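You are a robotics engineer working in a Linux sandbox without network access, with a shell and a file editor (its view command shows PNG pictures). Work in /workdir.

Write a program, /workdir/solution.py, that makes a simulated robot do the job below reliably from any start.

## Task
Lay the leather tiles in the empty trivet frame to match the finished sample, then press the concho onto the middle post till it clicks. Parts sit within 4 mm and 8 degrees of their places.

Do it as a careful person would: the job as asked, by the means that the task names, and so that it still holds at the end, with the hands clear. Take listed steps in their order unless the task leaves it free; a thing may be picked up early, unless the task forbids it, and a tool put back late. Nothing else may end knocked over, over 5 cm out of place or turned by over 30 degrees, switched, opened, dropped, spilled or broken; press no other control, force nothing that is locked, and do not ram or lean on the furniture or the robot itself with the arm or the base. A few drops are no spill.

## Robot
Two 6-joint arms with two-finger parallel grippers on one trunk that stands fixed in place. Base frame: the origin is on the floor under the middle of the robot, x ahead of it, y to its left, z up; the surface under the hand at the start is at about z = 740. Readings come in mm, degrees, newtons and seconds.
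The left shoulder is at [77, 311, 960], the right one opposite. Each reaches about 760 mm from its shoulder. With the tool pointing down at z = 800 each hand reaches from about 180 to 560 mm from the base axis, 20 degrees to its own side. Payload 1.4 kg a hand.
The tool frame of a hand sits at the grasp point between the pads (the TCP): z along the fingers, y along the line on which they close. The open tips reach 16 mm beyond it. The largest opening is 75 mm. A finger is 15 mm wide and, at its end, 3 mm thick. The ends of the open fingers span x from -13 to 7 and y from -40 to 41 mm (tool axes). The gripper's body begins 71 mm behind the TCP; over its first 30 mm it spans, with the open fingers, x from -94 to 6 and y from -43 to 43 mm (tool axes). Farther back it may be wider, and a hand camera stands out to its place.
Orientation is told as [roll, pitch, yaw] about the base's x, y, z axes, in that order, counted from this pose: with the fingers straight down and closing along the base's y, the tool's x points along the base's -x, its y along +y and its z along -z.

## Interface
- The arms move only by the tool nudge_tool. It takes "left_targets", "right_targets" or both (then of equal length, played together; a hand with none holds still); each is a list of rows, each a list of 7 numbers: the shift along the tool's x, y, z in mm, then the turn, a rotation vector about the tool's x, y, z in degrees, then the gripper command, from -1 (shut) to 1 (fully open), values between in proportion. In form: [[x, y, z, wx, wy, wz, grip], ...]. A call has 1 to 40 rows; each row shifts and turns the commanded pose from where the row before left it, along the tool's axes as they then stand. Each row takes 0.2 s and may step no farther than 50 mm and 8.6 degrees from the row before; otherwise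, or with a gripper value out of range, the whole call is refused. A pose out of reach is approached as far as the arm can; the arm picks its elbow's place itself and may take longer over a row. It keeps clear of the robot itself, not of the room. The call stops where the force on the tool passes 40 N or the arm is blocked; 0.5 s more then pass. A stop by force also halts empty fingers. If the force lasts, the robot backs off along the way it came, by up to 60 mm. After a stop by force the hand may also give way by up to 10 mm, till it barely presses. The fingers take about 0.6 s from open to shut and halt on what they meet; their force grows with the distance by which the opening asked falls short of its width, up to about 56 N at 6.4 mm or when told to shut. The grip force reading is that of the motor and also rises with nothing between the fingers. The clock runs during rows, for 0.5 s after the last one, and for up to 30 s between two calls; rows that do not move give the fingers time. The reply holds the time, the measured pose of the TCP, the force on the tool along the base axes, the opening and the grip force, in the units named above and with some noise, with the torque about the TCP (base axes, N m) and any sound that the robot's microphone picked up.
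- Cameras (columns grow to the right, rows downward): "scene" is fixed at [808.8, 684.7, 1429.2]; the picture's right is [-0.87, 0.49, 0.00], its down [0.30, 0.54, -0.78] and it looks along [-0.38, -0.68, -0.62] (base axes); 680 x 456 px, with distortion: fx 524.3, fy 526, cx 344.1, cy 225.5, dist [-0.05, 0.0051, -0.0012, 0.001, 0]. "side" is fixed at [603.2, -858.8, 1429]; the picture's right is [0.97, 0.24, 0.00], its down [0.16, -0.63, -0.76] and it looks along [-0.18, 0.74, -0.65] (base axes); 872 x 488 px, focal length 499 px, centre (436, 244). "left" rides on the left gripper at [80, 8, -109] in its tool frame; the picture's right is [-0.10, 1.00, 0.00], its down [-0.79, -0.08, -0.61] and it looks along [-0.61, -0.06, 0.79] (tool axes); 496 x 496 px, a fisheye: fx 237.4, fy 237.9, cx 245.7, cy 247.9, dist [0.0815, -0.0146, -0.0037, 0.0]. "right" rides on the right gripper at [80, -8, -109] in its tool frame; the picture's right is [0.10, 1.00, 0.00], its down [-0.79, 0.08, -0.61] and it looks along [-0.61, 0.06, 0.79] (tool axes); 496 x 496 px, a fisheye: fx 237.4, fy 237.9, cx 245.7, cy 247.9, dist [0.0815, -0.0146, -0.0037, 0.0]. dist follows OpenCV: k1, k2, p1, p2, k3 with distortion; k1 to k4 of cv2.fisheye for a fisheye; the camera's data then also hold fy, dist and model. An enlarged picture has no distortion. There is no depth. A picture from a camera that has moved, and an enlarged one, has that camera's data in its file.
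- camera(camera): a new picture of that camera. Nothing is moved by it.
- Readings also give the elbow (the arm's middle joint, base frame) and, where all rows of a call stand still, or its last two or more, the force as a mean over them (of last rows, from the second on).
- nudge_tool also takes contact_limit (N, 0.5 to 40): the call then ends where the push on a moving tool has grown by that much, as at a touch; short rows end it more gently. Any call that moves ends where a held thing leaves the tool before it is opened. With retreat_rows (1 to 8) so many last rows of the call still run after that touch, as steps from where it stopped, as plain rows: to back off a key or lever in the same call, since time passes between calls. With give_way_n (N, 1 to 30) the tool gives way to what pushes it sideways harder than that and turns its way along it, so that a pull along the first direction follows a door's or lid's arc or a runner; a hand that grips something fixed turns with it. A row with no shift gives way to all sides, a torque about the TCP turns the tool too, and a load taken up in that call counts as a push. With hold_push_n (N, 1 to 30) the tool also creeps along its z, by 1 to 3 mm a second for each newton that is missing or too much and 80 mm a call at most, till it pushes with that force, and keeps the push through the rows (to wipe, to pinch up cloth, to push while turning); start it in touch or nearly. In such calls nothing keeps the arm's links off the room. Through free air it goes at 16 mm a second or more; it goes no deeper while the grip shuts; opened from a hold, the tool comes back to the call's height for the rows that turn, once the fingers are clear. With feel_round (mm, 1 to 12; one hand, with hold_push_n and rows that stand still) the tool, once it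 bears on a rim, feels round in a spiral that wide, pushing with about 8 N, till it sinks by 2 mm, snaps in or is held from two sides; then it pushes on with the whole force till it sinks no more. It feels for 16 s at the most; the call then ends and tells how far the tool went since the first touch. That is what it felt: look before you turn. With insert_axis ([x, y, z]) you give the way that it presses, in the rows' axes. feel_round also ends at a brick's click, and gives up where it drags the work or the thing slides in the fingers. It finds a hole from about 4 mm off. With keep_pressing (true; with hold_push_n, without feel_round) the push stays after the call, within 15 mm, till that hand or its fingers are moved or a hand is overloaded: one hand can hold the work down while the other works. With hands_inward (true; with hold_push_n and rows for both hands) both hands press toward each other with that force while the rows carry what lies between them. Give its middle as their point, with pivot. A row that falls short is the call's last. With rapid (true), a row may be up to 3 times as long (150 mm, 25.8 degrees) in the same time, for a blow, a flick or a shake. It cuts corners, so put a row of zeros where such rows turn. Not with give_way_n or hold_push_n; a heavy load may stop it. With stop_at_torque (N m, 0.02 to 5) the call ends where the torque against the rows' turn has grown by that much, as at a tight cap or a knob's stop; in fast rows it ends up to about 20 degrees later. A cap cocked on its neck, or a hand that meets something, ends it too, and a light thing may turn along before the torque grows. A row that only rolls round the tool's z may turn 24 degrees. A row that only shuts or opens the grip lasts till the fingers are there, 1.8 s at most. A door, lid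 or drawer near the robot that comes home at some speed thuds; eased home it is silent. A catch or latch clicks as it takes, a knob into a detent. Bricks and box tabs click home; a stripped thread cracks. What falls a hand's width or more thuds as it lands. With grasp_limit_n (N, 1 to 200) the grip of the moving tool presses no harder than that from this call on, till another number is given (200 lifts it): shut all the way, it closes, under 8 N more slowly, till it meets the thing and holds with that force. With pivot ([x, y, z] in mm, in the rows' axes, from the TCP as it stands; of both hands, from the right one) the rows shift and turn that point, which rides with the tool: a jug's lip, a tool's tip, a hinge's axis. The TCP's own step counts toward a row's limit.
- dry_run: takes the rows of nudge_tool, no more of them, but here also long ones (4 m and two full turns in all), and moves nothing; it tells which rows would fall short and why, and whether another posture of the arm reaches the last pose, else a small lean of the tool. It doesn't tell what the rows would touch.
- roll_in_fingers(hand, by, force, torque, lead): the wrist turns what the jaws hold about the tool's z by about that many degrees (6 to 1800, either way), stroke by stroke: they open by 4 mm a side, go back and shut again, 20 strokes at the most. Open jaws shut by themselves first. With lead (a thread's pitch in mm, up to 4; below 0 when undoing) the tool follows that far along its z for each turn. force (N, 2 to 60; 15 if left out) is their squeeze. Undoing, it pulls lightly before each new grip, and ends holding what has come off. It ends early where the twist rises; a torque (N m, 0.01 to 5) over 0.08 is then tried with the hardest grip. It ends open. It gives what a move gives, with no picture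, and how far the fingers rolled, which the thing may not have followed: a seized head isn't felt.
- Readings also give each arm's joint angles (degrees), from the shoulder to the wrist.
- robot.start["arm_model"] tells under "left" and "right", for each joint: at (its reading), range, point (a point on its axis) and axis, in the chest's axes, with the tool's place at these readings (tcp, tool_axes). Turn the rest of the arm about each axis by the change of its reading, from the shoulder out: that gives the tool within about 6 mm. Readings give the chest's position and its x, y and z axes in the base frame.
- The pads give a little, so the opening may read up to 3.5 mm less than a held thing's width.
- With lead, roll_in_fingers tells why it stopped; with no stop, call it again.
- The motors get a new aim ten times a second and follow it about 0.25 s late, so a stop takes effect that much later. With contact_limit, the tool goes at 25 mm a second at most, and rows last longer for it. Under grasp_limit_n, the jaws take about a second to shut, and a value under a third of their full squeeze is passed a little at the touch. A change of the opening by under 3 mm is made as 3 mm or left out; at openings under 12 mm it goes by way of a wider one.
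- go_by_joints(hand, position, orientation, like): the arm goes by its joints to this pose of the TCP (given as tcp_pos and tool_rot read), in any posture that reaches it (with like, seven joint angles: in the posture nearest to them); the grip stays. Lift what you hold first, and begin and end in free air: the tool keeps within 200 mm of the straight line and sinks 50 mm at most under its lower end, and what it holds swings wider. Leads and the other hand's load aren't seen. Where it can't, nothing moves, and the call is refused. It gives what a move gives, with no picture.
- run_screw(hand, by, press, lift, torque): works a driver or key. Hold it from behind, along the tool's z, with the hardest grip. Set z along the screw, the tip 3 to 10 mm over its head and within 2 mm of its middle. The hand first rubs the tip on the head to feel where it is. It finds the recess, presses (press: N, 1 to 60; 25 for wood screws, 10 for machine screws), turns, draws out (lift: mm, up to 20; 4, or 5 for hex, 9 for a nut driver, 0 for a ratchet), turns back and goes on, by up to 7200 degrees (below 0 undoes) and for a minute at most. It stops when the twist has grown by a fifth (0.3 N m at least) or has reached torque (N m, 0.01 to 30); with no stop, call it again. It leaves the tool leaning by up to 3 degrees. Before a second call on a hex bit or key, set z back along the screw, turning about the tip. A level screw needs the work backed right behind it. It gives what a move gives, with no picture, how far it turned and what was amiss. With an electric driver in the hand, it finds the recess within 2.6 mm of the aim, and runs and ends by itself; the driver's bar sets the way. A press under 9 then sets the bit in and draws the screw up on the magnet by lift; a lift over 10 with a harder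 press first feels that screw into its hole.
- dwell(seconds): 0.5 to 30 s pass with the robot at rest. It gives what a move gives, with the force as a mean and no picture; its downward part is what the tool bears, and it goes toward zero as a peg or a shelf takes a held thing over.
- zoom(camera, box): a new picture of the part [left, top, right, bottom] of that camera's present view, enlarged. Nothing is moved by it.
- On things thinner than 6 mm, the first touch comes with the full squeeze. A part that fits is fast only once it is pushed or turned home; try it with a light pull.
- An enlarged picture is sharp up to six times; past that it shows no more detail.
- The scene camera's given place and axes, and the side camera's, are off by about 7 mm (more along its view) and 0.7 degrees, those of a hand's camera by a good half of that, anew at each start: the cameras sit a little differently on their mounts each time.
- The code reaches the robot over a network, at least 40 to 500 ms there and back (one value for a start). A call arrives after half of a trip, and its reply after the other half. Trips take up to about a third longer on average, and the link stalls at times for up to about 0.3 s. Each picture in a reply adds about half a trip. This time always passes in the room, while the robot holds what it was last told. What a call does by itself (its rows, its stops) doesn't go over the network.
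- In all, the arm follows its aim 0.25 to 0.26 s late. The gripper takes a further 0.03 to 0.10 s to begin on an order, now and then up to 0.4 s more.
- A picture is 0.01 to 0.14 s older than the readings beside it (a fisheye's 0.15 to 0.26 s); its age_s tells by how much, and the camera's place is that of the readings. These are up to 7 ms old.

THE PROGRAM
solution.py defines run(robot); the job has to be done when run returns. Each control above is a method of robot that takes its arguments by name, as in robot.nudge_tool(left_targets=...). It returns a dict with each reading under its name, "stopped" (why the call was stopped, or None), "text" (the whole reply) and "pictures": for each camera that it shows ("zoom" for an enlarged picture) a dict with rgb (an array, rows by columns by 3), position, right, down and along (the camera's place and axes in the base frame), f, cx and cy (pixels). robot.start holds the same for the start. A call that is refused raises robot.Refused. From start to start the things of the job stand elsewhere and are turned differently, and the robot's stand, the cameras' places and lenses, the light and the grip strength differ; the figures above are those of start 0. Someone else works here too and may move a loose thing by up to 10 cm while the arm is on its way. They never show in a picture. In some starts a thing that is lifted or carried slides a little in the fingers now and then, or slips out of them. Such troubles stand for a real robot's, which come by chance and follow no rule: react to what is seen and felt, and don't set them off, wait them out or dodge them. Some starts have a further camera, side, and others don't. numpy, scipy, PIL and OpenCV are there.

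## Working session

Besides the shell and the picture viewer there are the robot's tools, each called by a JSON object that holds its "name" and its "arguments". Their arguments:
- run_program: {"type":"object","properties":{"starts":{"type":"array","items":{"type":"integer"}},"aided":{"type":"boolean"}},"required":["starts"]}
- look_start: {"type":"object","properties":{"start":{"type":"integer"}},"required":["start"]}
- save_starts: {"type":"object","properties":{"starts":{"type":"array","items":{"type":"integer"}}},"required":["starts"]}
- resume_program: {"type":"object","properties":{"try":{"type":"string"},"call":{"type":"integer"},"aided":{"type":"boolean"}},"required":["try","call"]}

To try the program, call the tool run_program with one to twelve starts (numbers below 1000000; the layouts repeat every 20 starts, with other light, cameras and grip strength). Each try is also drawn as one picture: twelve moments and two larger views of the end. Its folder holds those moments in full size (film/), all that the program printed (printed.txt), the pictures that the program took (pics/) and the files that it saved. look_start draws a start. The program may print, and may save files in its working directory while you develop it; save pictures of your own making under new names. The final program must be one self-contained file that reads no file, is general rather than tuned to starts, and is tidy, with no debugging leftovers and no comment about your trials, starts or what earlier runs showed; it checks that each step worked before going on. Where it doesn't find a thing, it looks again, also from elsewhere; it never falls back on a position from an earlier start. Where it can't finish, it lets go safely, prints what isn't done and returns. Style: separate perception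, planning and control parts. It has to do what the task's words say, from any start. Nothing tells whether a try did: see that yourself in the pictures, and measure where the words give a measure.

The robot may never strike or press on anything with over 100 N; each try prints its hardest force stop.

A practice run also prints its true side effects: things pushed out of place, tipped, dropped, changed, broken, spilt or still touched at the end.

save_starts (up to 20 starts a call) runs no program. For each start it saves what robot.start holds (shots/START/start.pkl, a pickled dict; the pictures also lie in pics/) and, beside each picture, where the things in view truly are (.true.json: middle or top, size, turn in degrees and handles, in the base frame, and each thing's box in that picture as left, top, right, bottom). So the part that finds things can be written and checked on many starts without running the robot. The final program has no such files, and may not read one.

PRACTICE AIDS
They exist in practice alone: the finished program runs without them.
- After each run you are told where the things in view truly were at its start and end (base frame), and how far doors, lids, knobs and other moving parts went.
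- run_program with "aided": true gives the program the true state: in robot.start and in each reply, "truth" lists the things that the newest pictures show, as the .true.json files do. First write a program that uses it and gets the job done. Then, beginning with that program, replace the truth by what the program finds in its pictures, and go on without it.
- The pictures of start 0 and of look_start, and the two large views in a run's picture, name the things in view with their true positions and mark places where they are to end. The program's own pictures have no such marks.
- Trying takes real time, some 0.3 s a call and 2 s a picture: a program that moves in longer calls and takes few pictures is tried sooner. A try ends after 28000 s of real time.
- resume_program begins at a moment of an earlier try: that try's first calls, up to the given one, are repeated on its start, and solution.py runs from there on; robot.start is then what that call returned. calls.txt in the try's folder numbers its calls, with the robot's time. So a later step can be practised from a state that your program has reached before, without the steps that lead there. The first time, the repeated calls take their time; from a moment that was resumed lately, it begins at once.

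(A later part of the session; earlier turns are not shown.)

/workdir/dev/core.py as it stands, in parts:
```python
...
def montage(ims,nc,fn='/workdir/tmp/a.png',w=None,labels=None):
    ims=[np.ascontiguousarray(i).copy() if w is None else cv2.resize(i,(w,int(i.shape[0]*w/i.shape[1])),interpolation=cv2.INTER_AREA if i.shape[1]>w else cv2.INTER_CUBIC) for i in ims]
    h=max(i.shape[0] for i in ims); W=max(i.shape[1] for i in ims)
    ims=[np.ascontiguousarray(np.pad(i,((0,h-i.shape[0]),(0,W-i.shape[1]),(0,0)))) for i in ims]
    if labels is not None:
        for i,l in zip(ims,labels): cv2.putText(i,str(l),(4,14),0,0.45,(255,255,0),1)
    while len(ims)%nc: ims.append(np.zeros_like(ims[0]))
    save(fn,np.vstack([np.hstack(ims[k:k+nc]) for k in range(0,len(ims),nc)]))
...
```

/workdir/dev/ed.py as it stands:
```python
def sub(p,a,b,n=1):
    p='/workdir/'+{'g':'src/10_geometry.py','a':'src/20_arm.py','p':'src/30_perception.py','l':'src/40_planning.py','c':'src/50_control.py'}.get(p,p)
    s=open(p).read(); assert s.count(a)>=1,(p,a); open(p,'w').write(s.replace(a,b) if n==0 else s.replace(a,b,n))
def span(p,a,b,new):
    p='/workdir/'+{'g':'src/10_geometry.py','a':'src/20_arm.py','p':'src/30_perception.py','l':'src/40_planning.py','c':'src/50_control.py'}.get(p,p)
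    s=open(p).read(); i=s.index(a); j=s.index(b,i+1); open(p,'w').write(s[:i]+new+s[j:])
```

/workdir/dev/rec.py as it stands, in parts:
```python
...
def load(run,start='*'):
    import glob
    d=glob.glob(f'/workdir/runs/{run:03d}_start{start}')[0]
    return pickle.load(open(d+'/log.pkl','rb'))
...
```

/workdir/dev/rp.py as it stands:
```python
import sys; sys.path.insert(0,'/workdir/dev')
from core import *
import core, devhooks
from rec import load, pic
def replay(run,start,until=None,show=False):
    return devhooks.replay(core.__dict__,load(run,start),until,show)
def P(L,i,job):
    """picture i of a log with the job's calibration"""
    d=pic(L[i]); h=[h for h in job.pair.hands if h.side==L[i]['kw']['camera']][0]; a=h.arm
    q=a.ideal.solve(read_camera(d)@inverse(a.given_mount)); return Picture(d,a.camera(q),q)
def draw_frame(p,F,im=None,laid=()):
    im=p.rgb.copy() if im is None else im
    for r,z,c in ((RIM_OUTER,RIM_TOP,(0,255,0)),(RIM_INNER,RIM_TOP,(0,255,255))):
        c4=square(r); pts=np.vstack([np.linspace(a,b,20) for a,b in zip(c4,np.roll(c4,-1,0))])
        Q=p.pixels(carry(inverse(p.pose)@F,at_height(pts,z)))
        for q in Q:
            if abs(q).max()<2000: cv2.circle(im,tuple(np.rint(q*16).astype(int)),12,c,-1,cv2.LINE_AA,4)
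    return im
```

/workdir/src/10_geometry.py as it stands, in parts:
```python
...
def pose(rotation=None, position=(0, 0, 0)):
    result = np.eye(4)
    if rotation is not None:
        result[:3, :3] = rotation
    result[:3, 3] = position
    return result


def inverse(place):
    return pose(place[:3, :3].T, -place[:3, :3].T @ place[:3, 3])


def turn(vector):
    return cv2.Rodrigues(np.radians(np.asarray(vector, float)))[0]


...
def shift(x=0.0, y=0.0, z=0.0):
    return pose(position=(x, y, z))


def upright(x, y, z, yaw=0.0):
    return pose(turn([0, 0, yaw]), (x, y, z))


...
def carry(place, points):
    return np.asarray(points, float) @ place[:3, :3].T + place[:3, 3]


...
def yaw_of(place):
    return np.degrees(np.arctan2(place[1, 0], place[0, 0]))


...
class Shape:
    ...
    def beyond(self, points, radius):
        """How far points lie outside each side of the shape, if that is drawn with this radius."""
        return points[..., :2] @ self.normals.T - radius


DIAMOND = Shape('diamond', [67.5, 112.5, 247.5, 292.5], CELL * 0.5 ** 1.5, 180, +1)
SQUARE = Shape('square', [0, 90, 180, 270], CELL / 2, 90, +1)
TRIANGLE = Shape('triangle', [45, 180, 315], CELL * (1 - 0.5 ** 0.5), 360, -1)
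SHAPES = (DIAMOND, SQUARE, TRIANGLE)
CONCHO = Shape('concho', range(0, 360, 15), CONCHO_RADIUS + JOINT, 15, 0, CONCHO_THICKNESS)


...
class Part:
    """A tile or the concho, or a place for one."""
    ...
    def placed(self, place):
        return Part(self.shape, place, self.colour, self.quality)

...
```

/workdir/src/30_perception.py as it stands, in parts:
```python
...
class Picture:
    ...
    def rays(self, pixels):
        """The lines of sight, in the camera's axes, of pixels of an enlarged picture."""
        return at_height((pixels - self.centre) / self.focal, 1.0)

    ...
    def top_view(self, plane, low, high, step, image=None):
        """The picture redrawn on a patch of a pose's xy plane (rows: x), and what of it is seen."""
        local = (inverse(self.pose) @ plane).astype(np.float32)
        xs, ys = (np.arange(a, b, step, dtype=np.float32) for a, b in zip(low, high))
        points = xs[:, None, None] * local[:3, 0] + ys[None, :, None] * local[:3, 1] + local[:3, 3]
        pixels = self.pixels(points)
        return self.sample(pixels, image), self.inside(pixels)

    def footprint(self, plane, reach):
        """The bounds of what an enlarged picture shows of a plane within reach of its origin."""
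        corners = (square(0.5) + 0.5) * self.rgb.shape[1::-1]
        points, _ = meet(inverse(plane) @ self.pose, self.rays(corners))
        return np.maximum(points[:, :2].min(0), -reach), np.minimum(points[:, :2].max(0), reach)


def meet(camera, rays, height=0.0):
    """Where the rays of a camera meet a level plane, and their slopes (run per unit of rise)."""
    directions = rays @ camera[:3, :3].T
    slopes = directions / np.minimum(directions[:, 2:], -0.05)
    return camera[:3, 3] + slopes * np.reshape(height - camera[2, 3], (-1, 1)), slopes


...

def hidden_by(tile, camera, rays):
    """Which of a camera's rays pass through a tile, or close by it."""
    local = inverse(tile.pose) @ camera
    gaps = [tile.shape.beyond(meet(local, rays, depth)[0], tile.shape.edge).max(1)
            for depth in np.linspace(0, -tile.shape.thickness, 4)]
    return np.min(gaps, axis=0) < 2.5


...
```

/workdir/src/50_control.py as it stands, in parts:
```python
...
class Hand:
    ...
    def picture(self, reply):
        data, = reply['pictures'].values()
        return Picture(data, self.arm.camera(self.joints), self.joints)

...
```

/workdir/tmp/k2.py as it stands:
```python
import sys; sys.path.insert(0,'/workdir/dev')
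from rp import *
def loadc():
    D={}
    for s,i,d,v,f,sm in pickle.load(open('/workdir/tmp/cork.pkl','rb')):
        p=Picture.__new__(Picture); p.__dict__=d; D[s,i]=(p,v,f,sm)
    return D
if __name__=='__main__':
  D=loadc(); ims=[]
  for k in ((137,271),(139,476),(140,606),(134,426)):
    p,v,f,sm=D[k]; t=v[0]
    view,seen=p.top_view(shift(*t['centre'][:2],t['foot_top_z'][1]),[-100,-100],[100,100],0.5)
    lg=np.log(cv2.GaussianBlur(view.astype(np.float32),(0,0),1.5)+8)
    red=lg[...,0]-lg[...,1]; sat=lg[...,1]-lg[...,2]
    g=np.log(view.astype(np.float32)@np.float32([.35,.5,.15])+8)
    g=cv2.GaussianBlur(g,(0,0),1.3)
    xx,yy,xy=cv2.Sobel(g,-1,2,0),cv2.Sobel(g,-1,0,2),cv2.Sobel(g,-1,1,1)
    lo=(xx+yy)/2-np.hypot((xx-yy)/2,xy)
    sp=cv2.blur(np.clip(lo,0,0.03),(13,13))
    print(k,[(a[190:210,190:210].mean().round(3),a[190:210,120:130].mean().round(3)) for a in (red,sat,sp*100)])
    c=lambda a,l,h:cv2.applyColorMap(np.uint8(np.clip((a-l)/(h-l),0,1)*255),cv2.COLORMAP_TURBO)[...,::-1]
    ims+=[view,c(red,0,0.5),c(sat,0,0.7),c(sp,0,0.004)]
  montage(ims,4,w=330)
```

```bash
cd /workdir && cp -r src tmp/src_028 && cat > tmp/e1.py <<'E'
import sys; sys.path.insert(0,'/workdir/dev')
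from ed import *
sub('g',"""SHAPES = (DIAMOND, SQUARE, TRIANGLE)
""","""SHAPES = (DIAMOND, SQUARE, TRIANGLE)
CORK = 'cork'                        # the colour of a tile that lies face down
""")
sub('p',"""def hidden_by(tile, camera, rays):""",'''def fit_patch(shape, unlike, centre, step):
    """Lays a shape's outline round a patch near a pixel. Returns its quality, pixel and yaw."""
    along = np.linspace(np.roll(shape.outline, 1, 0), shape.outline, 14)[2:-2]
    offsets = centre + np.array(list(itertools.product(range(-30, 31, 2), repeat=2)))
    best = (0.0, centre, 0)
    for yaw in range(0, shape.symmetry, 4):
        rotation = turn([0, 0, yaw])[:2, :2]
        inner, outer = (np.rint((along + side * shape.normals).reshape(-1, 2) @ rotation.T / step)
                        .astype(int) + offsets[:, None] for side in (-1.4, 1.4))
        rise = unlike[tuple(outer.T)] - unlike[tuple(inner.T)]
        score = np.tanh(np.maximum(rise / 0.025, -0.5)).mean(0)
        best = max(best, (score.max(), offsets[score.argmax()], yaw), key=lambda fit: fit[0])
    return best


def find_overturned(picture, plane, reach, shapes):
    """Finds tiles with their cork side up in a plane: tan, blotchy patches of the right outline."""
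    step, window, margin = 0.7, np.ones((15, 15)), 90
    low, high = picture.footprint(plane, reach)
    if not shapes or (high - low).min() < 40:
        return []
    low = low - margin * step
    view, seen = picture.top_view(plane, low, high + margin * step, step)
    view = cv2.GaussianBlur(np.log(view.astype(np.float32) + 8), (0, 0), 1.0)
    hues = view - 0.85 * view.mean(2, keepdims=True)
    red, green, blue = cv2.split(view)
    tan = seen & (abs(red - green - 0.27) < 0.13) & (green - blue > 0.25) & (green > 3.8)
    plain = cv2.erode(tan.astype(np.uint8), window) * (
        cv2.morphologyEx(green, cv2.MORPH_GRADIENT, window) < 0.32)
    blotchy = cv2.blur(np.sqrt(abs(cv2.cornerMinEigenVal(green, 13))) * plain, (5, 5))
    peaks = (blotchy >= cv2.dilate(blotchy, np.ones((61, 61)))) & (blotchy > 0.016)
    tiles = []
    for row, column in np.argwhere(peaks[margin:-margin, margin:-margin])[:12] + margin:
        cork = hues[row - 5:row + 6, column - 5:column + 6].mean((0, 1))
        unlike = np.where(seen, np.linalg.norm(hues - cork, axis=2), 0)
        for shape in shapes:
            quality, pixel, yaw = fit_patch(shape, unlike, np.array([row, column]), step)
            if quality > 0.85:
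                tiles.append(Part(shape, plane @ upright(*low + step * pixel, 0, yaw), CORK, quality))
    return tiles


def settled(tile, camera, height):
    """A tile moved along its line of sight, of which its distance is least sure, to lie level."""
    spot, _ = meet(camera, carry(inverse(camera), [tile.pose[:3, 3]]), height)
    return tile.placed(upright(*spot[0], yaw_of(tile.pose)))


def hidden_by(tile, camera, rays):''')
E
python tmp/e1.py; cat > tmp/k5.py <<'E'
import sys; sys.path.insert(0,'/workdir/tmp')
from k2 import *
D=loadc(); n=0; t0=time.time(); res={}
for k,(p,v,f,sm) in D.items():
    if p.pose[2,3]<930 and not v: continue
    c=meet(p.pose,p.rays(np.array([p.rgb.shape[1::-1]])/2),760)[0][0]; c[2]=768 if k[0]==134 else 760
    T=find_overturned(p,shift(*c),160,SHAPES); n+=1
    hit=[t for t in T if v and np.hypot(*(t.pose[:2,3]-v[0]['centre'][:2]))<20 and t.shape.name in v[0]['name']]
    if v: res.setdefault(k[0],[]).append('%.2f'%hit[0].quality if hit else '-')
    for t in T:
        if t not in hit: print('false',k,t.shape.name,t.pose[:2,3],'%.2f'%t.quality)
for k,r in res.items(): print(k,' '.join(r))
print(n,(time.time()-t0)/n)
E
python tmp/k5.py
```

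```text
false (137, 248) triangle [415.    90.38] 0.96
false (137, 275) triangle [299.77  44.24] 1.00
false (137, 278) triangle [302.77  42.48] 0.94
false (137, 278) triangle [366.47 106.18] 1.00
false (137, 280) square [420.88  93.5 ] 0.97
false (137, 280) square [420.18  93.5 ] 0.97
false (137, 295) square [318.84  95.55] 0.92
false (137, 295) square [419.64  92.75] 0.88
false (137, 297) square [311.34 -14.3 ] 0.98
false (137, 297) square [310.64  94.9 ] 0.91
false (137, 297) triangle [426.84  90.7 ] 0.87
false (137, 299) square [318.66  94.94] 0.85
false (137, 301) triangle [299.61  46.43] 1.00
false (137, 301) square [318.51  96.13] 0.94
false (137, 301) triangle [307.31  93.33] 0.85
false (137, 303) square [317.9   96.08] 0.94
false (137, 305) triangle [299.92  46.3 ] 1.00
false (137, 305) square [318.12  96.  ] 0.88
false (137, 305) triangle [419.62  91.1 ] 0.88
false (137, 308) square [310.56 -12.31] 0.96
false (137, 308) square [309.16  96.89] 0.92
false (137, 308) square [419.06  94.09] 0.92
false (137, 308) square [418.36  94.09] 0.90
false (137, 308) triangle [425.36 101.09] 0.86
false (137, 318) triangle [299.86  43.47] 1.00
false (137, 318) square [309.66 -13.93] 1.00
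false (137, 318) triangle [364.96 -23.73] 0.88
false (137, 320) triangle [300.95  49.33] 1.00
false (137, 320) square [308.65 -13.67] 1.00
false (137, 320) triangle [363.95 -22.77] 0.95
false (137, 322) triangle [300.5   49.42] 0.99
false (137, 322) triangle [364.2  -21.98] 0.99
false (137, 324) triangle [300.42  48.86] 1.00
false (137, 324) square [308.12 -13.44] 1.00
false (137, 324) triangle [364.12 -21.84] 0.96
false (137, 326) triangle [301.2   48.61] 1.00
false (137, 326) triangle [364.9  -22.79] 0.99
false (137, 328) triangle [298.03  46.57] 0.96
false (137, 328) square [307.83 -12.93] 1.00
false (137, 328) triangle [363.13 -22.03] 0.99
false (137, 330) square [308.17 -12.86] 1.00
false (137, 330) triangle [363.47 -21.96] 0.98
false (137, 332) triangle [300.79  50.12] 1.00
false (137, 332) triangle [364.49 -21.28] 0.98
false (137, 334) triangle [298.83  45.8 ] 0.95
false (137, 334) square [307.93 -12.3 ] 1.00
false (137, 334) triangle [363.23 -21.4 ] 0.99
false (137, 336) triangle [299.11  46.78] 0.96
false (137, 336) square [308.21 -12.02] 1.00
false (137, 336) triangle [364.21 -21.82] 0.98
false (137, 368) square [418.74  94.45] 0.97
false (137, 368) square [420.84  92.35] 0.91
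false (137, 370) square [419.92  93.41] 0.97
false (137, 370) square [419.22  92.71] 0.98
false (137, 370) square [420.62  92.71] 0.97
false (137, 404) triangle [300.17  47.29] 0.99
false (137, 404) triangle [361.77 -22.01] 0.98
false (137, 404) triangle [393.97  25.59] 0.86
false (137, 406) triangle [361.49 -22.02] 1.00
false (137, 409) square [309.27 -12.39] 1.00
false (137, 427) triangle [369.41 106.62] 0.99
false (137, 427) square [419.11  96.82] 1.00
false (137, 427) square [419.81  97.52] 0.98
false (137, 441) triangle [365.93 -23.77] 1.00
false (137, 460) triangle [362.63 -23.25] 0.97
false (137, 472) triangle [369.22 105.53] 1.00
false (137, 472) triangle [395.12  26.43] 0.87
false (137, 472) square [418.92  98.53] 1.00
false (137, 472) square [418.22  97.83] 1.00
false (137, 474) square [310.68  96.19] 0.99
false (137, 474) triangle [368.08 104.59] 1.00
false (137, 474) square [417.08  95.49] 1.00
false (137, 474) square [419.18  93.39] 1.00
false (137, 477) square [309.19  96.79] 1.00
false (137, 495) triangle [362.08 107.75] 0.94
false (137, 507) triangle [394.94  30.74] 0.86
false (137, 509) square [311.76 -10.99] 0.98
false (137, 509) triangle [368.46 -22.89] 1.00
false (137, 509) triangle [396.46  31.71] 0.87
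false (137, 540) triangle [299.26  44.47] 1.00
false (137, 540) square [307.66  96.27] 1.00
false (137, 540) triangle [362.96 -21.33] 1.00
false (137, 540) triangle [365.06 106.77] 1.00
false (137, 540) triangle [394.46  29.77] 0.87
false (137, 540) square [417.56  97.67] 1.00
false (137, 540) square [416.86  94.17] 0.99
false (137, 540) square [417.56  97.67] 1.00
false (137, 542) square [311.14  94.7 ] 0.94
false (137, 542) square [311.14  94.  ] 0.94
false (137, 545) square [308.97  95.89] 1.00
false (137, 545) square [309.67 -11.91] 1.00
false (137, 565) square [416.97  97.03] 0.86
false (137, 573) square [419.68  93.91] 0.99
false (137, 575) square [419.75  93.01] 0.99
false (137, 575) square [419.05  93.01] 0.97
false (137, 608) triangle [364.56 -21.34] 0.99
false (137, 610) square [308.93 -13.36] 0.92
false (137, 613) square [309.43  96.96] 1.00
false (137, 613) triangle [398.33  24.86] 0.89
false (139, 234) square [361.5    1.18] 0.98
false (139, 234) triangle [416.8    9.58] 0.99
false (139, 236) triangle [418.81   7.35] 0.96
false (139, 239) triangle [424.11   7.48] 0.88
false (139, 252) triangle [349.72 -51.95] 0.86
false (139, 252) square [360.22   2.65] 0.94
false (139, 252) diamond [469.42  -4.35] 0.89
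false (139, 310) triangle [ 430.56 -117.4 ] 0.91
false (139, 322) triangle [ 499.82 -143.31] 0.89
false (139, 332) triangle [ 424.37 -118.85] 0.98
false (139, 343) square [364.11  -2.05] 1.00
false (139, 343) triangle [ 419.41 -119.65] 1.00
false (139, 343) triangle [421.51   7.05] 1.00
false (139, 345) square [365.39  -6.  ] 0.93
false (139, 345) triangle [ 419.29 -119.4 ] 1.00
false (139, 345) triangle [417.89   5.2 ] 1.00
false (139, 345) triangle [440.29 -55.  ] 0.94
false (139, 347) square [364.43  -4.27] 0.85
false (139, 347) triangle [ 419.73 -119.07] 1.00
false (139, 347) triangle [417.63   5.53] 1.00
false (139, 347) triangle [440.73 -54.67] 0.95
false (139, 347) square [ 473.63 -110.67] 0.92
false (139, 347) square [534.53 -67.27] 0.93
false (139, 349) square [364.54  -4.  ] 0.86
false (139, 349) triangle [ 419.14 -118.8 ] 1.00
false (139, 349) triangle [419.14   6.5 ] 1.00
false (139, 351) square [364.39  -4.31] 0.91
false (139, 351) triangle [ 418.29 -119.11] 1.00
false (139, 351) triangle [418.29   6.89] 1.00
false (139, 351) triangle [439.99 -54.01] 0.91
false (139, 351) square [ 473.59 -109.31] 0.96
false (139, 353) square [365.43  -4.57] 0.87
false (139, 353) triangle [ 418.63 -119.37] 1.00
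false (139, 353) triangle [417.93   5.93] 1.00
false (139, 353) triangle [438.93 -54.97] 0.95
false (139, 353) square [ 473.23 -110.97] 0.96
false (139, 353) square [ 473.23 -110.27] 0.96
false (139, 355) square [369.97  -5.28] 0.86
false (139, 355) triangle [ 418.27 -119.38] 1.00
false (139, 355) triangle [423.87   5.22] 1.00
false (139, 355) triangle [448.37 -39.58] 0.91
false (139, 355) square [ 470.07 -110.28] 0.91
false (139, 355) square [ 469.37 -110.28] 0.93
false (139, 355) square [520.47 -68.98] 0.97
false (139, 358) triangle [ 417.89 -118.91] 1.00
false (139, 358) triangle [424.89   6.39] 1.00
false (139, 358) triangle [451.49 -41.21] 0.96
false (139, 358) triangle [479.49 -55.91] 0.87
false (139, 364) triangle [341.93 463.53] 0.86
false (139, 364) triangle [339.83 464.93] 0.86
false (139, 378) triangle [164.36 245.56] 0.86
false (139, 388) triangle [419.09   7.83] 0.98
false (139, 390) triangle [341.41 164.95] 1.00
false (139, 390) triangle [417.71   8.85] 0.95
false (139, 412) diamond [ 166.71 -256.39] 0.91
false (139, 414) triangle [ 416.8  -120.12] 0.98
false (139, 422) triangle [ 417.7  -116.47] 1.00
false (139, 422) triangle [417.7    8.13] 0.98
false (139, 422) triangle [450.6  -38.77] 0.96
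false (139, 424) square [363.48  -1.36] 0.99
false (139, 424) triangle [ 417.38 -118.26] 1.00
false (139, 424) triangle [421.58   9.14] 1.00
false (139, 424) triangle [448.88 -41.96] 0.96
false (139, 428) triangle [ 418.18 -116.77] 1.00
false (139, 428) triangle [421.68   9.93] 0.99
false (139, 428) triangle [450.38 -40.47] 0.95
false (139, 428) square [ 472.78 -106.97] 0.97
false (139, 445) triangle [342.23 164.9 ] 0.86
false (139, 447) triangle [342.46 165.69] 1.00
false (139, 449) triangle [419.31   8.92] 0.98
false (139, 459) triangle [423.38   7.46] 0.91
false (139, 459) triangle [ 419.18 -117.84] 1.00
false (139, 459) square [ 473.08 -110.84] 1.00
false (139, 461) triangle [356.47 -55.03] 0.95
false (139, 461) square [364.17   0.27] 0.99
false (139, 461) triangle [418.77   8.67] 0.95
false (139, 461) triangle [ 418.07 -118.03] 1.00
false (139, 464) triangle [ 352.23 -440.82] 1.00
false (139, 476) triangle [ 447.02 -235.18] 0.98
false (139, 480) square [362.19  -0.43] 0.93
false (139, 480) triangle [ 418.89 -118.03] 1.00
false (139, 482) triangle [ 418.34 -117.98] 1.00
false (139, 482) triangle [420.44   8.72] 1.00
false (139, 482) triangle [451.24 -39.58] 0.97
false (139, 482) square [ 473.64 -107.48] 0.92
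false (139, 490) triangle [421.01  10.32] 1.00
false (139, 490) triangle [451.11 -40.08] 0.94
false (139, 492) triangle [419.87  11.09] 1.00
false (139, 494) triangle [ 418.61 -115.47] 1.00
false (139, 494) triangle [420.71  10.53] 1.00
false (139, 494) triangle [451.51 -40.57] 0.97
false (139, 515) square [536.56 208.8 ] 0.89
false (139, 519) triangle [612.45 241.66] 0.94
false (139, 525) square [361.45   0.62] 0.96
false (139, 525) triangle [ 422.35 -118.38] 0.99
false (139, 525) triangle [451.75 -44.88] 0.90
false (139, 527) square [362.91   1.04] 1.00
false (139, 527) triangle [417.51  10.84] 0.99
false (139, 530) triangle [ 351.11 -440.77] 1.00
false (139, 542) triangle [ 447.59 -237.18] 0.90
false (139, 544) triangle [ 352.01 -441.74] 1.00
false (139, 548) triangle [ 415.48 -119.3 ] 0.99
false (139, 550) triangle [595.82 -41.31] 0.88
false (139, 558) triangle [422.23  10.57] 1.00
false (139, 558) triangle [449.53 -40.53] 0.95
false (139, 560) triangle [419.53   9.45] 1.00
false (139, 562) triangle [ 418.02 -116.08] 1.00
false (139, 562) triangle [421.52   9.22] 1.00
false (139, 562) triangle [450.22 -39.08] 0.96
false (139, 579) triangle [168.37 327.42] 0.88
false (139, 585) triangle [610.29 243.01] 0.89
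false (139, 591) triangle [419.54   7.66] 0.98
false (139, 593) triangle [341.22 164.34] 0.99
false (139, 593) triangle [418.92   8.94] 0.96
false (139, 614) diamond [ 165.64 -263.33] 0.86
false (139, 616) triangle [ 446.22 -238.51] 0.88
false (139, 624) triangle [ 418.67 -115.81] 1.00
false (139, 624) triangle [417.27   8.79] 0.98
false (139, 624) triangle [451.57 -38.11] 0.96
false (139, 624) square [ 472.57 -106.71] 1.00
false (139, 626) triangle [420.5    9.42] 1.00
false (139, 626) triangle [ 419.1  -117.98] 0.99
false (139, 626) triangle [449.9  -40.98] 0.94
false (139, 628) triangle [165.33 -11.04] 0.85
false (139, 628) triangle [354.33 -52.34] 0.97
false (139, 630) triangle [354.22 -54.06] 0.97
false (139, 630) triangle [ 417.92 -116.36] 1.00
false (139, 630) triangle [420.02   9.64] 1.00
false (139, 630) triangle [450.12 -40.06] 0.96
false (139, 630) square [ 472.52 -105.86] 0.99
false (140, 246) square [367.53 -59.52] 0.94
false (140, 246) triangle [422.83 -49.02] 0.98
false (140, 246) square [474.63 -57.42] 1.00
false (140, 246) square [474.63 -60.92] 0.99
false (140, 317) triangle [ 357.83 -108.94] 0.98
false (140, 317) triangle [420.13 -47.34] 1.00
false (140, 317) square [473.33 -55.74] 1.00
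false (140, 421) triangle [424.19 -49.9 ] 0.96
false (140, 606) triangle [ 420.03 -174.03] 0.98
false (140, 608) triangle [ 423.28 -173.89] 0.98
false (140, 610) triangle [ 420.14 -175.64] 0.99
false (140, 619) triangle [ 421.16 -172.81] 0.98
false (140, 629) triangle [ 419.23 -172.39] 0.98
false (140, 684) triangle [ 417.39 -177.32] 0.91
false (140, 694) triangle [ 427.24 -175.8 ] 0.98
false (140, 746) triangle [ 422.51 -174.31] 0.98
false (140, 750) triangle [ 420.99 -175.64] 0.99
false (140, 834) triangle [ 421.37 -173.4 ] 0.98
false (140, 888) triangle [ 421.1  -175.95] 0.93
false (140, 890) triangle [ 421.95 -175.1 ] 0.98
false (140, 898) triangle [ 425.1  -174.54] 0.95
false (134, 244) triangle [324.58  33.16] 0.96
false (134, 244) triangle [386.18  46.46] 0.88
false (134, 248) triangle [324.43  32.77] 0.96
false (134, 250) triangle [324.54  32.41] 0.96
false (134, 252) triangle [325.52  31.95] 0.96
false (134, 254) triangle [325.78  31.67] 0.97
false (134, 260) triangle [325.96  31.57] 0.97
false (134, 262) triangle [325.69  31.83] 0.96
false (134, 264) triangle [325.45  31.39] 0.96
false (134, 266) triangle [324.42  32.15] 0.96
false (134, 268) triangle [325.63  30.14] 0.97
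false (134, 272) triangle [324.    33.01] 0.96
false (134, 274) triangle [325.11  32.15] 0.98
false (134, 276) triangle [323.8   32.85] 0.96
false (134, 294) triangle [379.07 159.96] 1.00
false (134, 296) square [325.08 152.73] 0.94
false (134, 296) triangle [378.28 163.23] 0.99
false (134, 313) triangle [345.92  81.55] 0.88
false (134, 315) triangle [341.7   54.62] 0.93
false (134, 317) triangle [321.75 143.47] 0.85
false (134, 317) triangle [320.35  31.47] 0.96
false (134, 317) triangle [339.95  54.57] 0.93
false (134, 319) triangle [321.02  30.27] 0.96
false (134, 319) triangle [339.22  54.07] 0.93
false (134, 321) triangle [321.02  31.95] 0.96
false (134, 321) triangle [339.92  55.05] 0.93
false (134, 323) triangle [320.53  30.57] 0.95
false (134, 323) triangle [340.13  54.37] 0.93
false (134, 325) triangle [320.57  33.99] 0.95
false (134, 325) triangle [342.27  58.49] 0.96
false (134, 325) triangle [434.67 139.69] 0.85
false (134, 327) triangle [340.    56.25] 0.90
false (134, 329) triangle [340.56  55.58] 0.93
false (134, 329) triangle [433.66 137.48] 0.87
false (134, 331) triangle [319.83  32.33] 0.95
false (134, 331) triangle [339.43  55.43] 0.94
false (134, 333) triangle [320.73  30.91] 0.96
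false (134, 333) triangle [338.93  54.71] 0.94
false (134, 335) triangle [319.61  32.61] 0.96
false (134, 335) triangle [339.21  55.01] 0.93
false (134, 335) triangle [449.81 168.41] 0.85
false (134, 337) triangle [339.74  55.29] 0.91
false (134, 339) triangle [321.07  31.93] 0.96
false (134, 339) triangle [340.67  55.03] 0.92
false (134, 339) triangle [433.77 134.83] 0.86
false (134, 341) triangle [342.41  54.61] 0.92
false (134, 341) triangle [432.01 144.21] 0.87
false (134, 343) triangle [321.28  32.62] 0.96
false (134, 343) triangle [341.58  55.02] 0.93
false (134, 343) triangle [433.28 136.22] 0.87
false (134, 345) triangle [340.15  54.78] 0.93
false (134, 347) triangle [339.8   54.06] 0.93
false (134, 360) square [326.02 151.45] 1.00
false (134, 362) triangle [380.65 158.74] 0.99
false (134, 364) square [324.55 152.29] 0.95
false (134, 364) triangle [377.75 162.09] 0.99
false (134, 366) square [430.55 153.91] 0.86
false (134, 381) diamond [323.57  74.81] 0.91
false (134, 381) triangle [326.37  30.01] 0.98
false (134, 383) triangle [326.02  31.98] 0.99
false (134, 385) triangle [325.24  32.33] 0.99
false (134, 387) triangle [325.1   30.39] 0.99
false (134, 389) triangle [325.27  30.26] 0.99
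false (134, 391) triangle [325.69  31.51] 0.99
false (134, 393) triangle [325.23  31.34] 0.99
false (134, 397) diamond [323.92  72.98] 0.88
false (134, 397) triangle [323.92  30.28] 0.98
false (134, 399) triangle [324.99  31.33] 0.98
false (134, 405) triangle [325.26  31.1 ] 0.98
false (134, 407) triangle [325.43  31.61] 0.98
false (134, 409) triangle [326.13  31.74] 0.99
false (134, 411) triangle [326.29  29.89] 0.99
false (134, 413) triangle [326.82  29.63] 0.99
false (134, 428) triangle [381.1  157.82] 0.95
false (134, 430) square [325.11 152.73] 0.92
false (134, 430) square [325.11 152.73] 0.90
false (134, 430) triangle [379.01 161.83] 0.99
false (134, 432) triangle [380.47 160.68] 0.98
false (134, 432) square [430.17 151.58] 0.87
false (134, 456) triangle [ 461.1  -112.66] 0.99
false (134, 456) triangle [ 459.7  -114.06] 0.91
false (134, 479) square [325.52 151.25] 1.00
false (134, 479) triangle [338.82  57.45] 0.97
false (134, 481) triangle [339.59  57.68] 0.95
false (134, 483) square [324.83 152.71] 0.94
false (134, 483) square [327.63  48.41] 0.87
false (134, 483) triangle [343.03  58.21] 0.95
false (134, 483) triangle [379.43 161.81] 0.99
false (134, 485) triangle [384.51 161.31] 0.99
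false (134, 489) triangle [341.49  56.15] 0.95
false (134, 492) triangle [337.69  57.08] 0.88
false (134, 494) triangle [341.35  57.83] 0.93
false (134, 496) triangle [320.91  55.81] 0.93
false (134, 496) triangle [320.91  88.71] 0.85
false (134, 498) triangle [337.86  57.35] 0.89
137 - 1.00 - 1.00 0.99 1.00 - 1.00 1.00 1.00 1.00 - 1.00 1.00 1.00 1.00 1.00 1.00 1.00 1.00 1.00 1.00 - - 1.00 - 1.00 1.00 1.00 1.00 - 1.00 1.00 1.00 1.00 1.00 - 1.00 -
139 1.00 - - 0.89 - 0.85 - - - - - - - - - - - 0.89 - - - 0.99 0.93 0.93 0.95 0.98 0.94 0.95 0.86 0.91 - 0.92 - - 0.96 0.96 0.96 0.98 - 0.99 0.94 0.99 - -
140 1.00 1.00 - 1.00 0.96 1.00 1.00 1.00 - 0.99 - 1.00 1.00 - 1.00 1.00 1.00 1.00
134 0.91 0.99 - - - - - - - - - - - - - - - - - - 1.00 - - 1.00 - - - - - - - - - - - - - - - - - - 1.00 1.00 - 1.00 - - - - - - - - - - - - - - - - - 1.00 1.00 - 1.00 - - - - - - - -
559 0.7510721227137476
```

```bash
cd /workdir && cat > tmp/k5.py <<'E'
import sys; sys.path.insert(0,'/workdir/tmp')
from k2 import *
from multiprocessing import Pool
D=loadc()
def f(k):
    p,v,f,sm=D[k]; out=[]
    c=meet(p.pose,p.rays(np.array([p.rgb.shape[1::-1]])/2),760)[0][0]; c[2]=768 if k[0]==134 else 760
    for t in find_overturned(p,shift(*c),160,SHAPES):
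        hit=bool(v and np.hypot(*(t.pose[:2,3]-v[0]['centre'][:2]))<20 and t.shape.name in v[0]['name'])
        near=bool(v and np.hypot(*(t.pose[:2,3]-v[0]['centre'][:2]))<45)
        view,_=p.top_view(t.pose,[-40,-40],[40,40],0.7)
        g=cv2.GaussianBlur(np.log(view[...,1].astype(np.float32)+8),(0,0),1.0)
        xy=np.stack(np.meshgrid(*[np.arange(-40,40,0.7)]*2,indexing='ij'),-1)
        d=t.shape.beyond(xy,t.shape.edge).max(-1)
        hp=g-cv2.GaussianBlur(g,(0,0),2.0)
        out.append((k,hit,near,t.shape.name,t.quality,np.median(abs(hp[d<-6])),np.percentile(abs(hp[(d<-2.3)&(d>-4)]),80),p.pose[2,3]))
    return out
if __name__=='__main__':
    cv2.setNumThreads(1)
    R=sum(Pool(8).map(f,[k for k in D if D[k][0].pose[2,3]>930 or D[k][1]]),[])
    pickle.dump(R,open('tmp/R.pkl','wb'))
    for s in (137,139,140,134):
      for name,sel in (('true',lambda r:r[1]),('false',lambda r:not r[2])):
        A=np.array([r[5:7] for r in R if sel(r) and r[0][0]==s]); print(s,name,len(A),np.percentile(A[:,0]*1000,[0,5,50,95,100]).round(1),np.percentile(A[:,1]*1000,[0,5,50,95,100]).round(0))
E
nproc; python tmp/k5.py
```

```text
2
137 true 29 [ 9.5  9.8 10.6 12.4 12.6] [25. 26. 29. 42. 46.]
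137 false 99 [ 4.5  4.8  6.9 12.6 16. ] [ 17.  21.  39. 128. 158.]
139 true 31 [ 6.9  8.4 10.9 12.  12.1] [26. 27. 36. 49. 87.]
139 false 129 [ 2.1  3.   5.8 12.2 26. ] [ 13.  22.  41. 108. 183.]
140 true 14 [ 8.9  8.9  9.4 10.2 10.4] [19. 19. 28. 35. 37.]
140 false 21 [ 4.7  5.3  7.1 12.  12.7] [ 22.  26.  44.  94. 110.]
134 true 10 [ 9.2  9.3 10.  10.5 10.5] [26. 26. 31. 38. 40.]
134 false 28 [ 2.7  3.2  5.7  6.7 12.1] [ 11.  18.  36. 130. 136.]
```

```bash
cd /workdir && cat > tmp/k6.py <<'E'
import sys; sys.path.insert(0,'/workdir/tmp')
from k2 import *
import os
from multiprocessing import Pool
D=loadc()
def f(k):
    p,v,f,sm=D[k]; out=[]
    c=meet(p.pose,p.rays(np.array([p.rgb.shape[1::-1]])/2),760)[0][0]; c[2]=768 if k[0]==134 else 760
    for t in find_overturned(p,shift(*c),160,SHAPES):
        hit=bool(v and np.hypot(*(t.pose[:2,3]-v[0]['centre'][:2]))<20 and t.shape.name in v[0]['name'])
        near=bool(v and np.hypot(*(t.pose[:2,3]-v[0]['centre'][:2]))<45)
        out.append((k,hit,near,t.shape.name,t.quality,p.top_view(t.pose,[-42,-42],[42,42],0.7)[0]))
    return out
if __name__=='__main__':
    if not os.path.exists('tmp/R2.pkl'):
        cv2.setNumThreads(1)
        pickle.dump(sum(Pool(2).map(f,[k for k in D if D[k][0].pose[2,3]>930 or D[k][1]]),[]),open('tmp/R2.pkl','wb'))
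    R=pickle.load(open('tmp/R2.pkl','rb')); M=[]
    xy=np.stack(np.meshgrid(*[np.arange(-42,42,0.7)]*2,indexing='ij'),-1)
    for k,hit,near,name,q,view in R:
        sh=[s for s in SHAPES if s.name==name][0]; d=sh.beyond(xy,sh.edge).max(-1)
        g=cv2.GaussianBlur(np.log(view[...,1].astype(np.float32)+8),(0,0),1.0)
        sp=np.minimum(*(cv2.morphologyEx(g,cv2.MORPH_BLACKHAT,np.ones(s)) for s in ((1,11),(11,1))))
        bh=cv2.morphologyEx(g,cv2.MORPH_BLACKHAT,np.ones((7,7)))
        M.append((np.percentile(sp[d<-5],85)*1000,np.percentile(bh[d<-5],75)*1000,np.ptp(np.percentile(g[d<-2],[3,97]))*100))
    M=np.array(M)
    for s in (137,139,140,134):
      for name,sel in (('true',lambda r:r[1]),('false',lambda r:not r[2])):
        A=M[[sel(r) and r[0][0]==s for r in R]]; print(s,name,len(A),*[np.percentile(A[:,j],[0,5,50,95,100]).round(0) for j in range(3)])
    bad=[r for r,m in zip(R,M) if not r[2] and m[0]>28 and m[2]<45]; print(len(bad))
    if bad: montage([r[5] for r in bad[:24]],12,labels=[r[0][1] for r in bad[:24]])
E
python tmp/k6.py
```

```text
137 true 29 [26. 27. 31. 39. 41.] [28. 28. 31. 37. 39.] [12. 12. 17. 23. 23.]
137 false 99 [ 0.  0.  0. 27. 62.] [ 0.  0.  5. 16. 25.] [ 19.  31.  50.  97. 105.]
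139 true 31 [18. 22. 34. 35. 35.] [18. 23. 33. 35. 35.] [12. 13. 15. 26. 75.]
139 false 129 [ 0.  0.  0. 13. 71.] [ 0.  0.  0. 23. 37.] [ 16.  19.  48.  98. 126.]
140 true 14 [18. 23. 28. 31. 32.] [22. 23. 26. 30. 32.] [11. 11. 12. 19. 23.]
140 false 21 [0. 0. 0. 0. 2.] [ 0.  0.  0. 11. 13.] [36. 46. 57. 80. 89.]
134 true 10 [19. 20. 26. 30. 30.] [26. 27. 30. 32. 32.] [13. 13. 16. 22. 22.]
134 false 28 [0. 0. 0. 1. 4.] [ 0.  0.  1.  6. 14.] [ 20.  20.  47.  85. 135.]
0
```

```bash
cd /workdir && cat > tmp/e2.py <<'E'
import sys; sys.path.insert(0,'/workdir/dev')
from ed import *
span('p','def fit_patch(','def settled(','''def fit_patch(shape, unlike, centre, step):
    """Lays a shape's outline round a patch, near a pixel of a map of how unlike the patch things are.

    Returns how well it fits, its pixel, its yaw, and some pixels well within it.
    """
    along = np.linspace(np.roll(shape.outline, 1, 0), shape.outline, 14)[2:-2]
    offsets = centre + np.array(list(itertools.product(range(-30, 31, 2), repeat=2)))

    def pixels(points, yaw):
        return np.rint(points.reshape(-1, 2) @ turn([0, 0, -yaw])[:2, :2] / step).astype(int)

    fits = []
    for yaw in range(0, shape.symmetry, 4):
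        inner, outer = (unlike[tuple((pixels(along + side * shape.normals, yaw) + offsets[:, None]).T)]
                        for side in (-1.4, 1.4))
        score = np.tanh(np.maximum((outer - inner) / 0.025, -0.5)).mean(0)
        fits.append((score.max(), offsets[score.argmax()], yaw))
    quality, pixel, yaw = max(fits, key=lambda fit: fit[0])
    return quality, pixel, yaw, tuple((pixel + pixels(np.linspace(0.2 * along, 0.8 * along, 9), yaw)).T)


def find_overturned(picture, plane, reach, shapes):
    """Finds tiles with their cork side up in a plane: tan, blotchy patches of the right outline."""
    step, window, margin = 0.7, np.ones((15, 15)), 90
    low, high = picture.footprint(plane, reach)
    if not shapes or (high - low).min() < 40:
        return []
    low = low - margin * step
    view, seen = picture.top_view(plane, low, high + margin * step, step)
    view = cv2.GaussianBlur(np.log(view.astype(np.float32) + 8), (0, 0), 1.0)
    hues = view - 0.85 * view.mean(2, keepdims=True)
    red, green, blue = cv2.split(view)
    tan = seen & (abs(red - green - 0.27) < 0.13) & (green - blue > 0.25) & (green > 3.8)
    plain = cv2.erode(tan.astype(np.uint8), window) * (
        cv2.morphologyEx(green, cv2.MORPH_GRADIENT, window) < 0.32)
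    blotches = cv2.morphologyEx(green, cv2.MORPH_BLACKHAT, np.ones((7, 7)))
    blotchy = cv2.blur(cv2.blur(blotches, (13, 13)) * plain, (5, 5))
    peaks = (blotchy >= cv2.dilate(blotchy, np.ones((41, 41)))) & (blotchy > 0.01)
    tiles = []
    for row, column in np.argwhere(peaks[margin:-margin, margin:-margin])[:20] + margin:
        cork = hues[row - 5:row + 6, column - 5:column + 6].mean((0, 1))
        unlike = np.where(seen, np.linalg.norm(hues - cork, axis=2), 0)
        for shape in shapes:
            quality, pixel, yaw, within = fit_patch(shape, unlike, np.array([row, column]), step)
            if (quality > 0.85 and np.percentile(blotches[within], 75) > 0.016
                    and np.ptp(np.percentile(green[within], [3, 97])) < 0.3):
                tiles.append(Part(shape, plane @ upright(*low + step * pixel, 0, yaw), CORK, quality))
    return sorted(tiles, key=lambda tile: -tile.quality)[:1]


''')
E
python tmp/e2.py; cat > tmp/k5.py <<'E'
import sys; sys.path.insert(0,'/workdir/tmp')
from k2 import *
from multiprocessing import Pool
D=loadc()
def f(k):
    p,v,f,sm=D[k]; t0=time.time()
    c=meet(p.pose,p.rays(np.array([p.rgb.shape[1::-1]])/2),760)[0][0]; c[2]=768 if k[0]==134 else 760
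    T=find_overturned(p,shift(*c),160,SHAPES)
    hit=[t for t in T if v and np.hypot(*(t.pose[:2,3]-v[0]['centre'][:2]))<20 and t.shape.name in v[0]['name']]
    return k,bool(v),'%.2f'%hit[0].quality if hit else '-',['%s %s %s %.2f'%(k,t.shape.name,t.pose[:2,3].round(),t.quality) for t in T if t not in hit],time.time()-t0
if __name__=='__main__':
    cv2.setNumThreads(1)
    R=Pool(2).map(f,[k for k in D if D[k][0].pose[2,3]>930 or D[k][1]])
    for s in (137,139,140,134): print(s,' '.join(r[2] for r in R if r[0][0]==s and r[1]))
    F=sum((r[3] for r in R),[]); print(len(F),F[::max(len(F)//12,1)],np.mean([r[4] for r in R]))
E
python tmp/k5.py
```

```text
Still running in the background as job /tmp/bash_jobs.1000/fcadf11c1361 (pid 7619).
```

```bash
cat /tmp/bash_jobs.1000/fcadf11c1361/stdout /tmp/bash_jobs.1000/fcadf11c1361/stderr
```

```text
137 - 1.00 - 0.94 1.00 1.00 1.00 1.00 1.00 1.00 1.00 - 1.00 1.00 1.00 1.00 1.00 1.00 1.00 1.00 1.00 1.00 - - 1.00 - 1.00 1.00 0.97 0.91 1.00 1.00 1.00 0.99 1.00 - - 1.00 -
139 1.00 - - 0.90 - 0.86 - - - - - - - - - - - 0.97 - - - 1.00 1.00 0.99 0.99 0.99 0.99 0.99 0.90 0.99 - 0.99 - - 0.98 0.98 1.00 0.99 - 1.00 0.99 1.00 - 0.97
140 0.97 1.00 - 1.00 - 1.00 0.98 1.00 - 1.00 - 1.00 1.00 - 1.00 0.96 1.00 1.00
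134 0.91 - - - - - - - - - - - - - - - - - - - 1.00 1.00 - 1.00 - - - - - - - - - - - - - - - - - - 1.00 1.00 - 1.00 - - - - - - - - - - - - - - - - - 1.00 1.00 - 1.00 - - - - - - - -
7 ['(137, 248) triangle [416.  90.] 0.95', '(139, 412) diamond [ 167. -256.] 0.93', '(139, 614) diamond [ 166. -263.] 0.86', '(134, 479) triangle [339.  58.] 0.96', '(134, 481) triangle [339.  57.] 0.90', '(134, 483) triangle [338.  58.] 0.89', '(134, 489) triangle [338.  57.] 0.96'] 2.081388619803359
```

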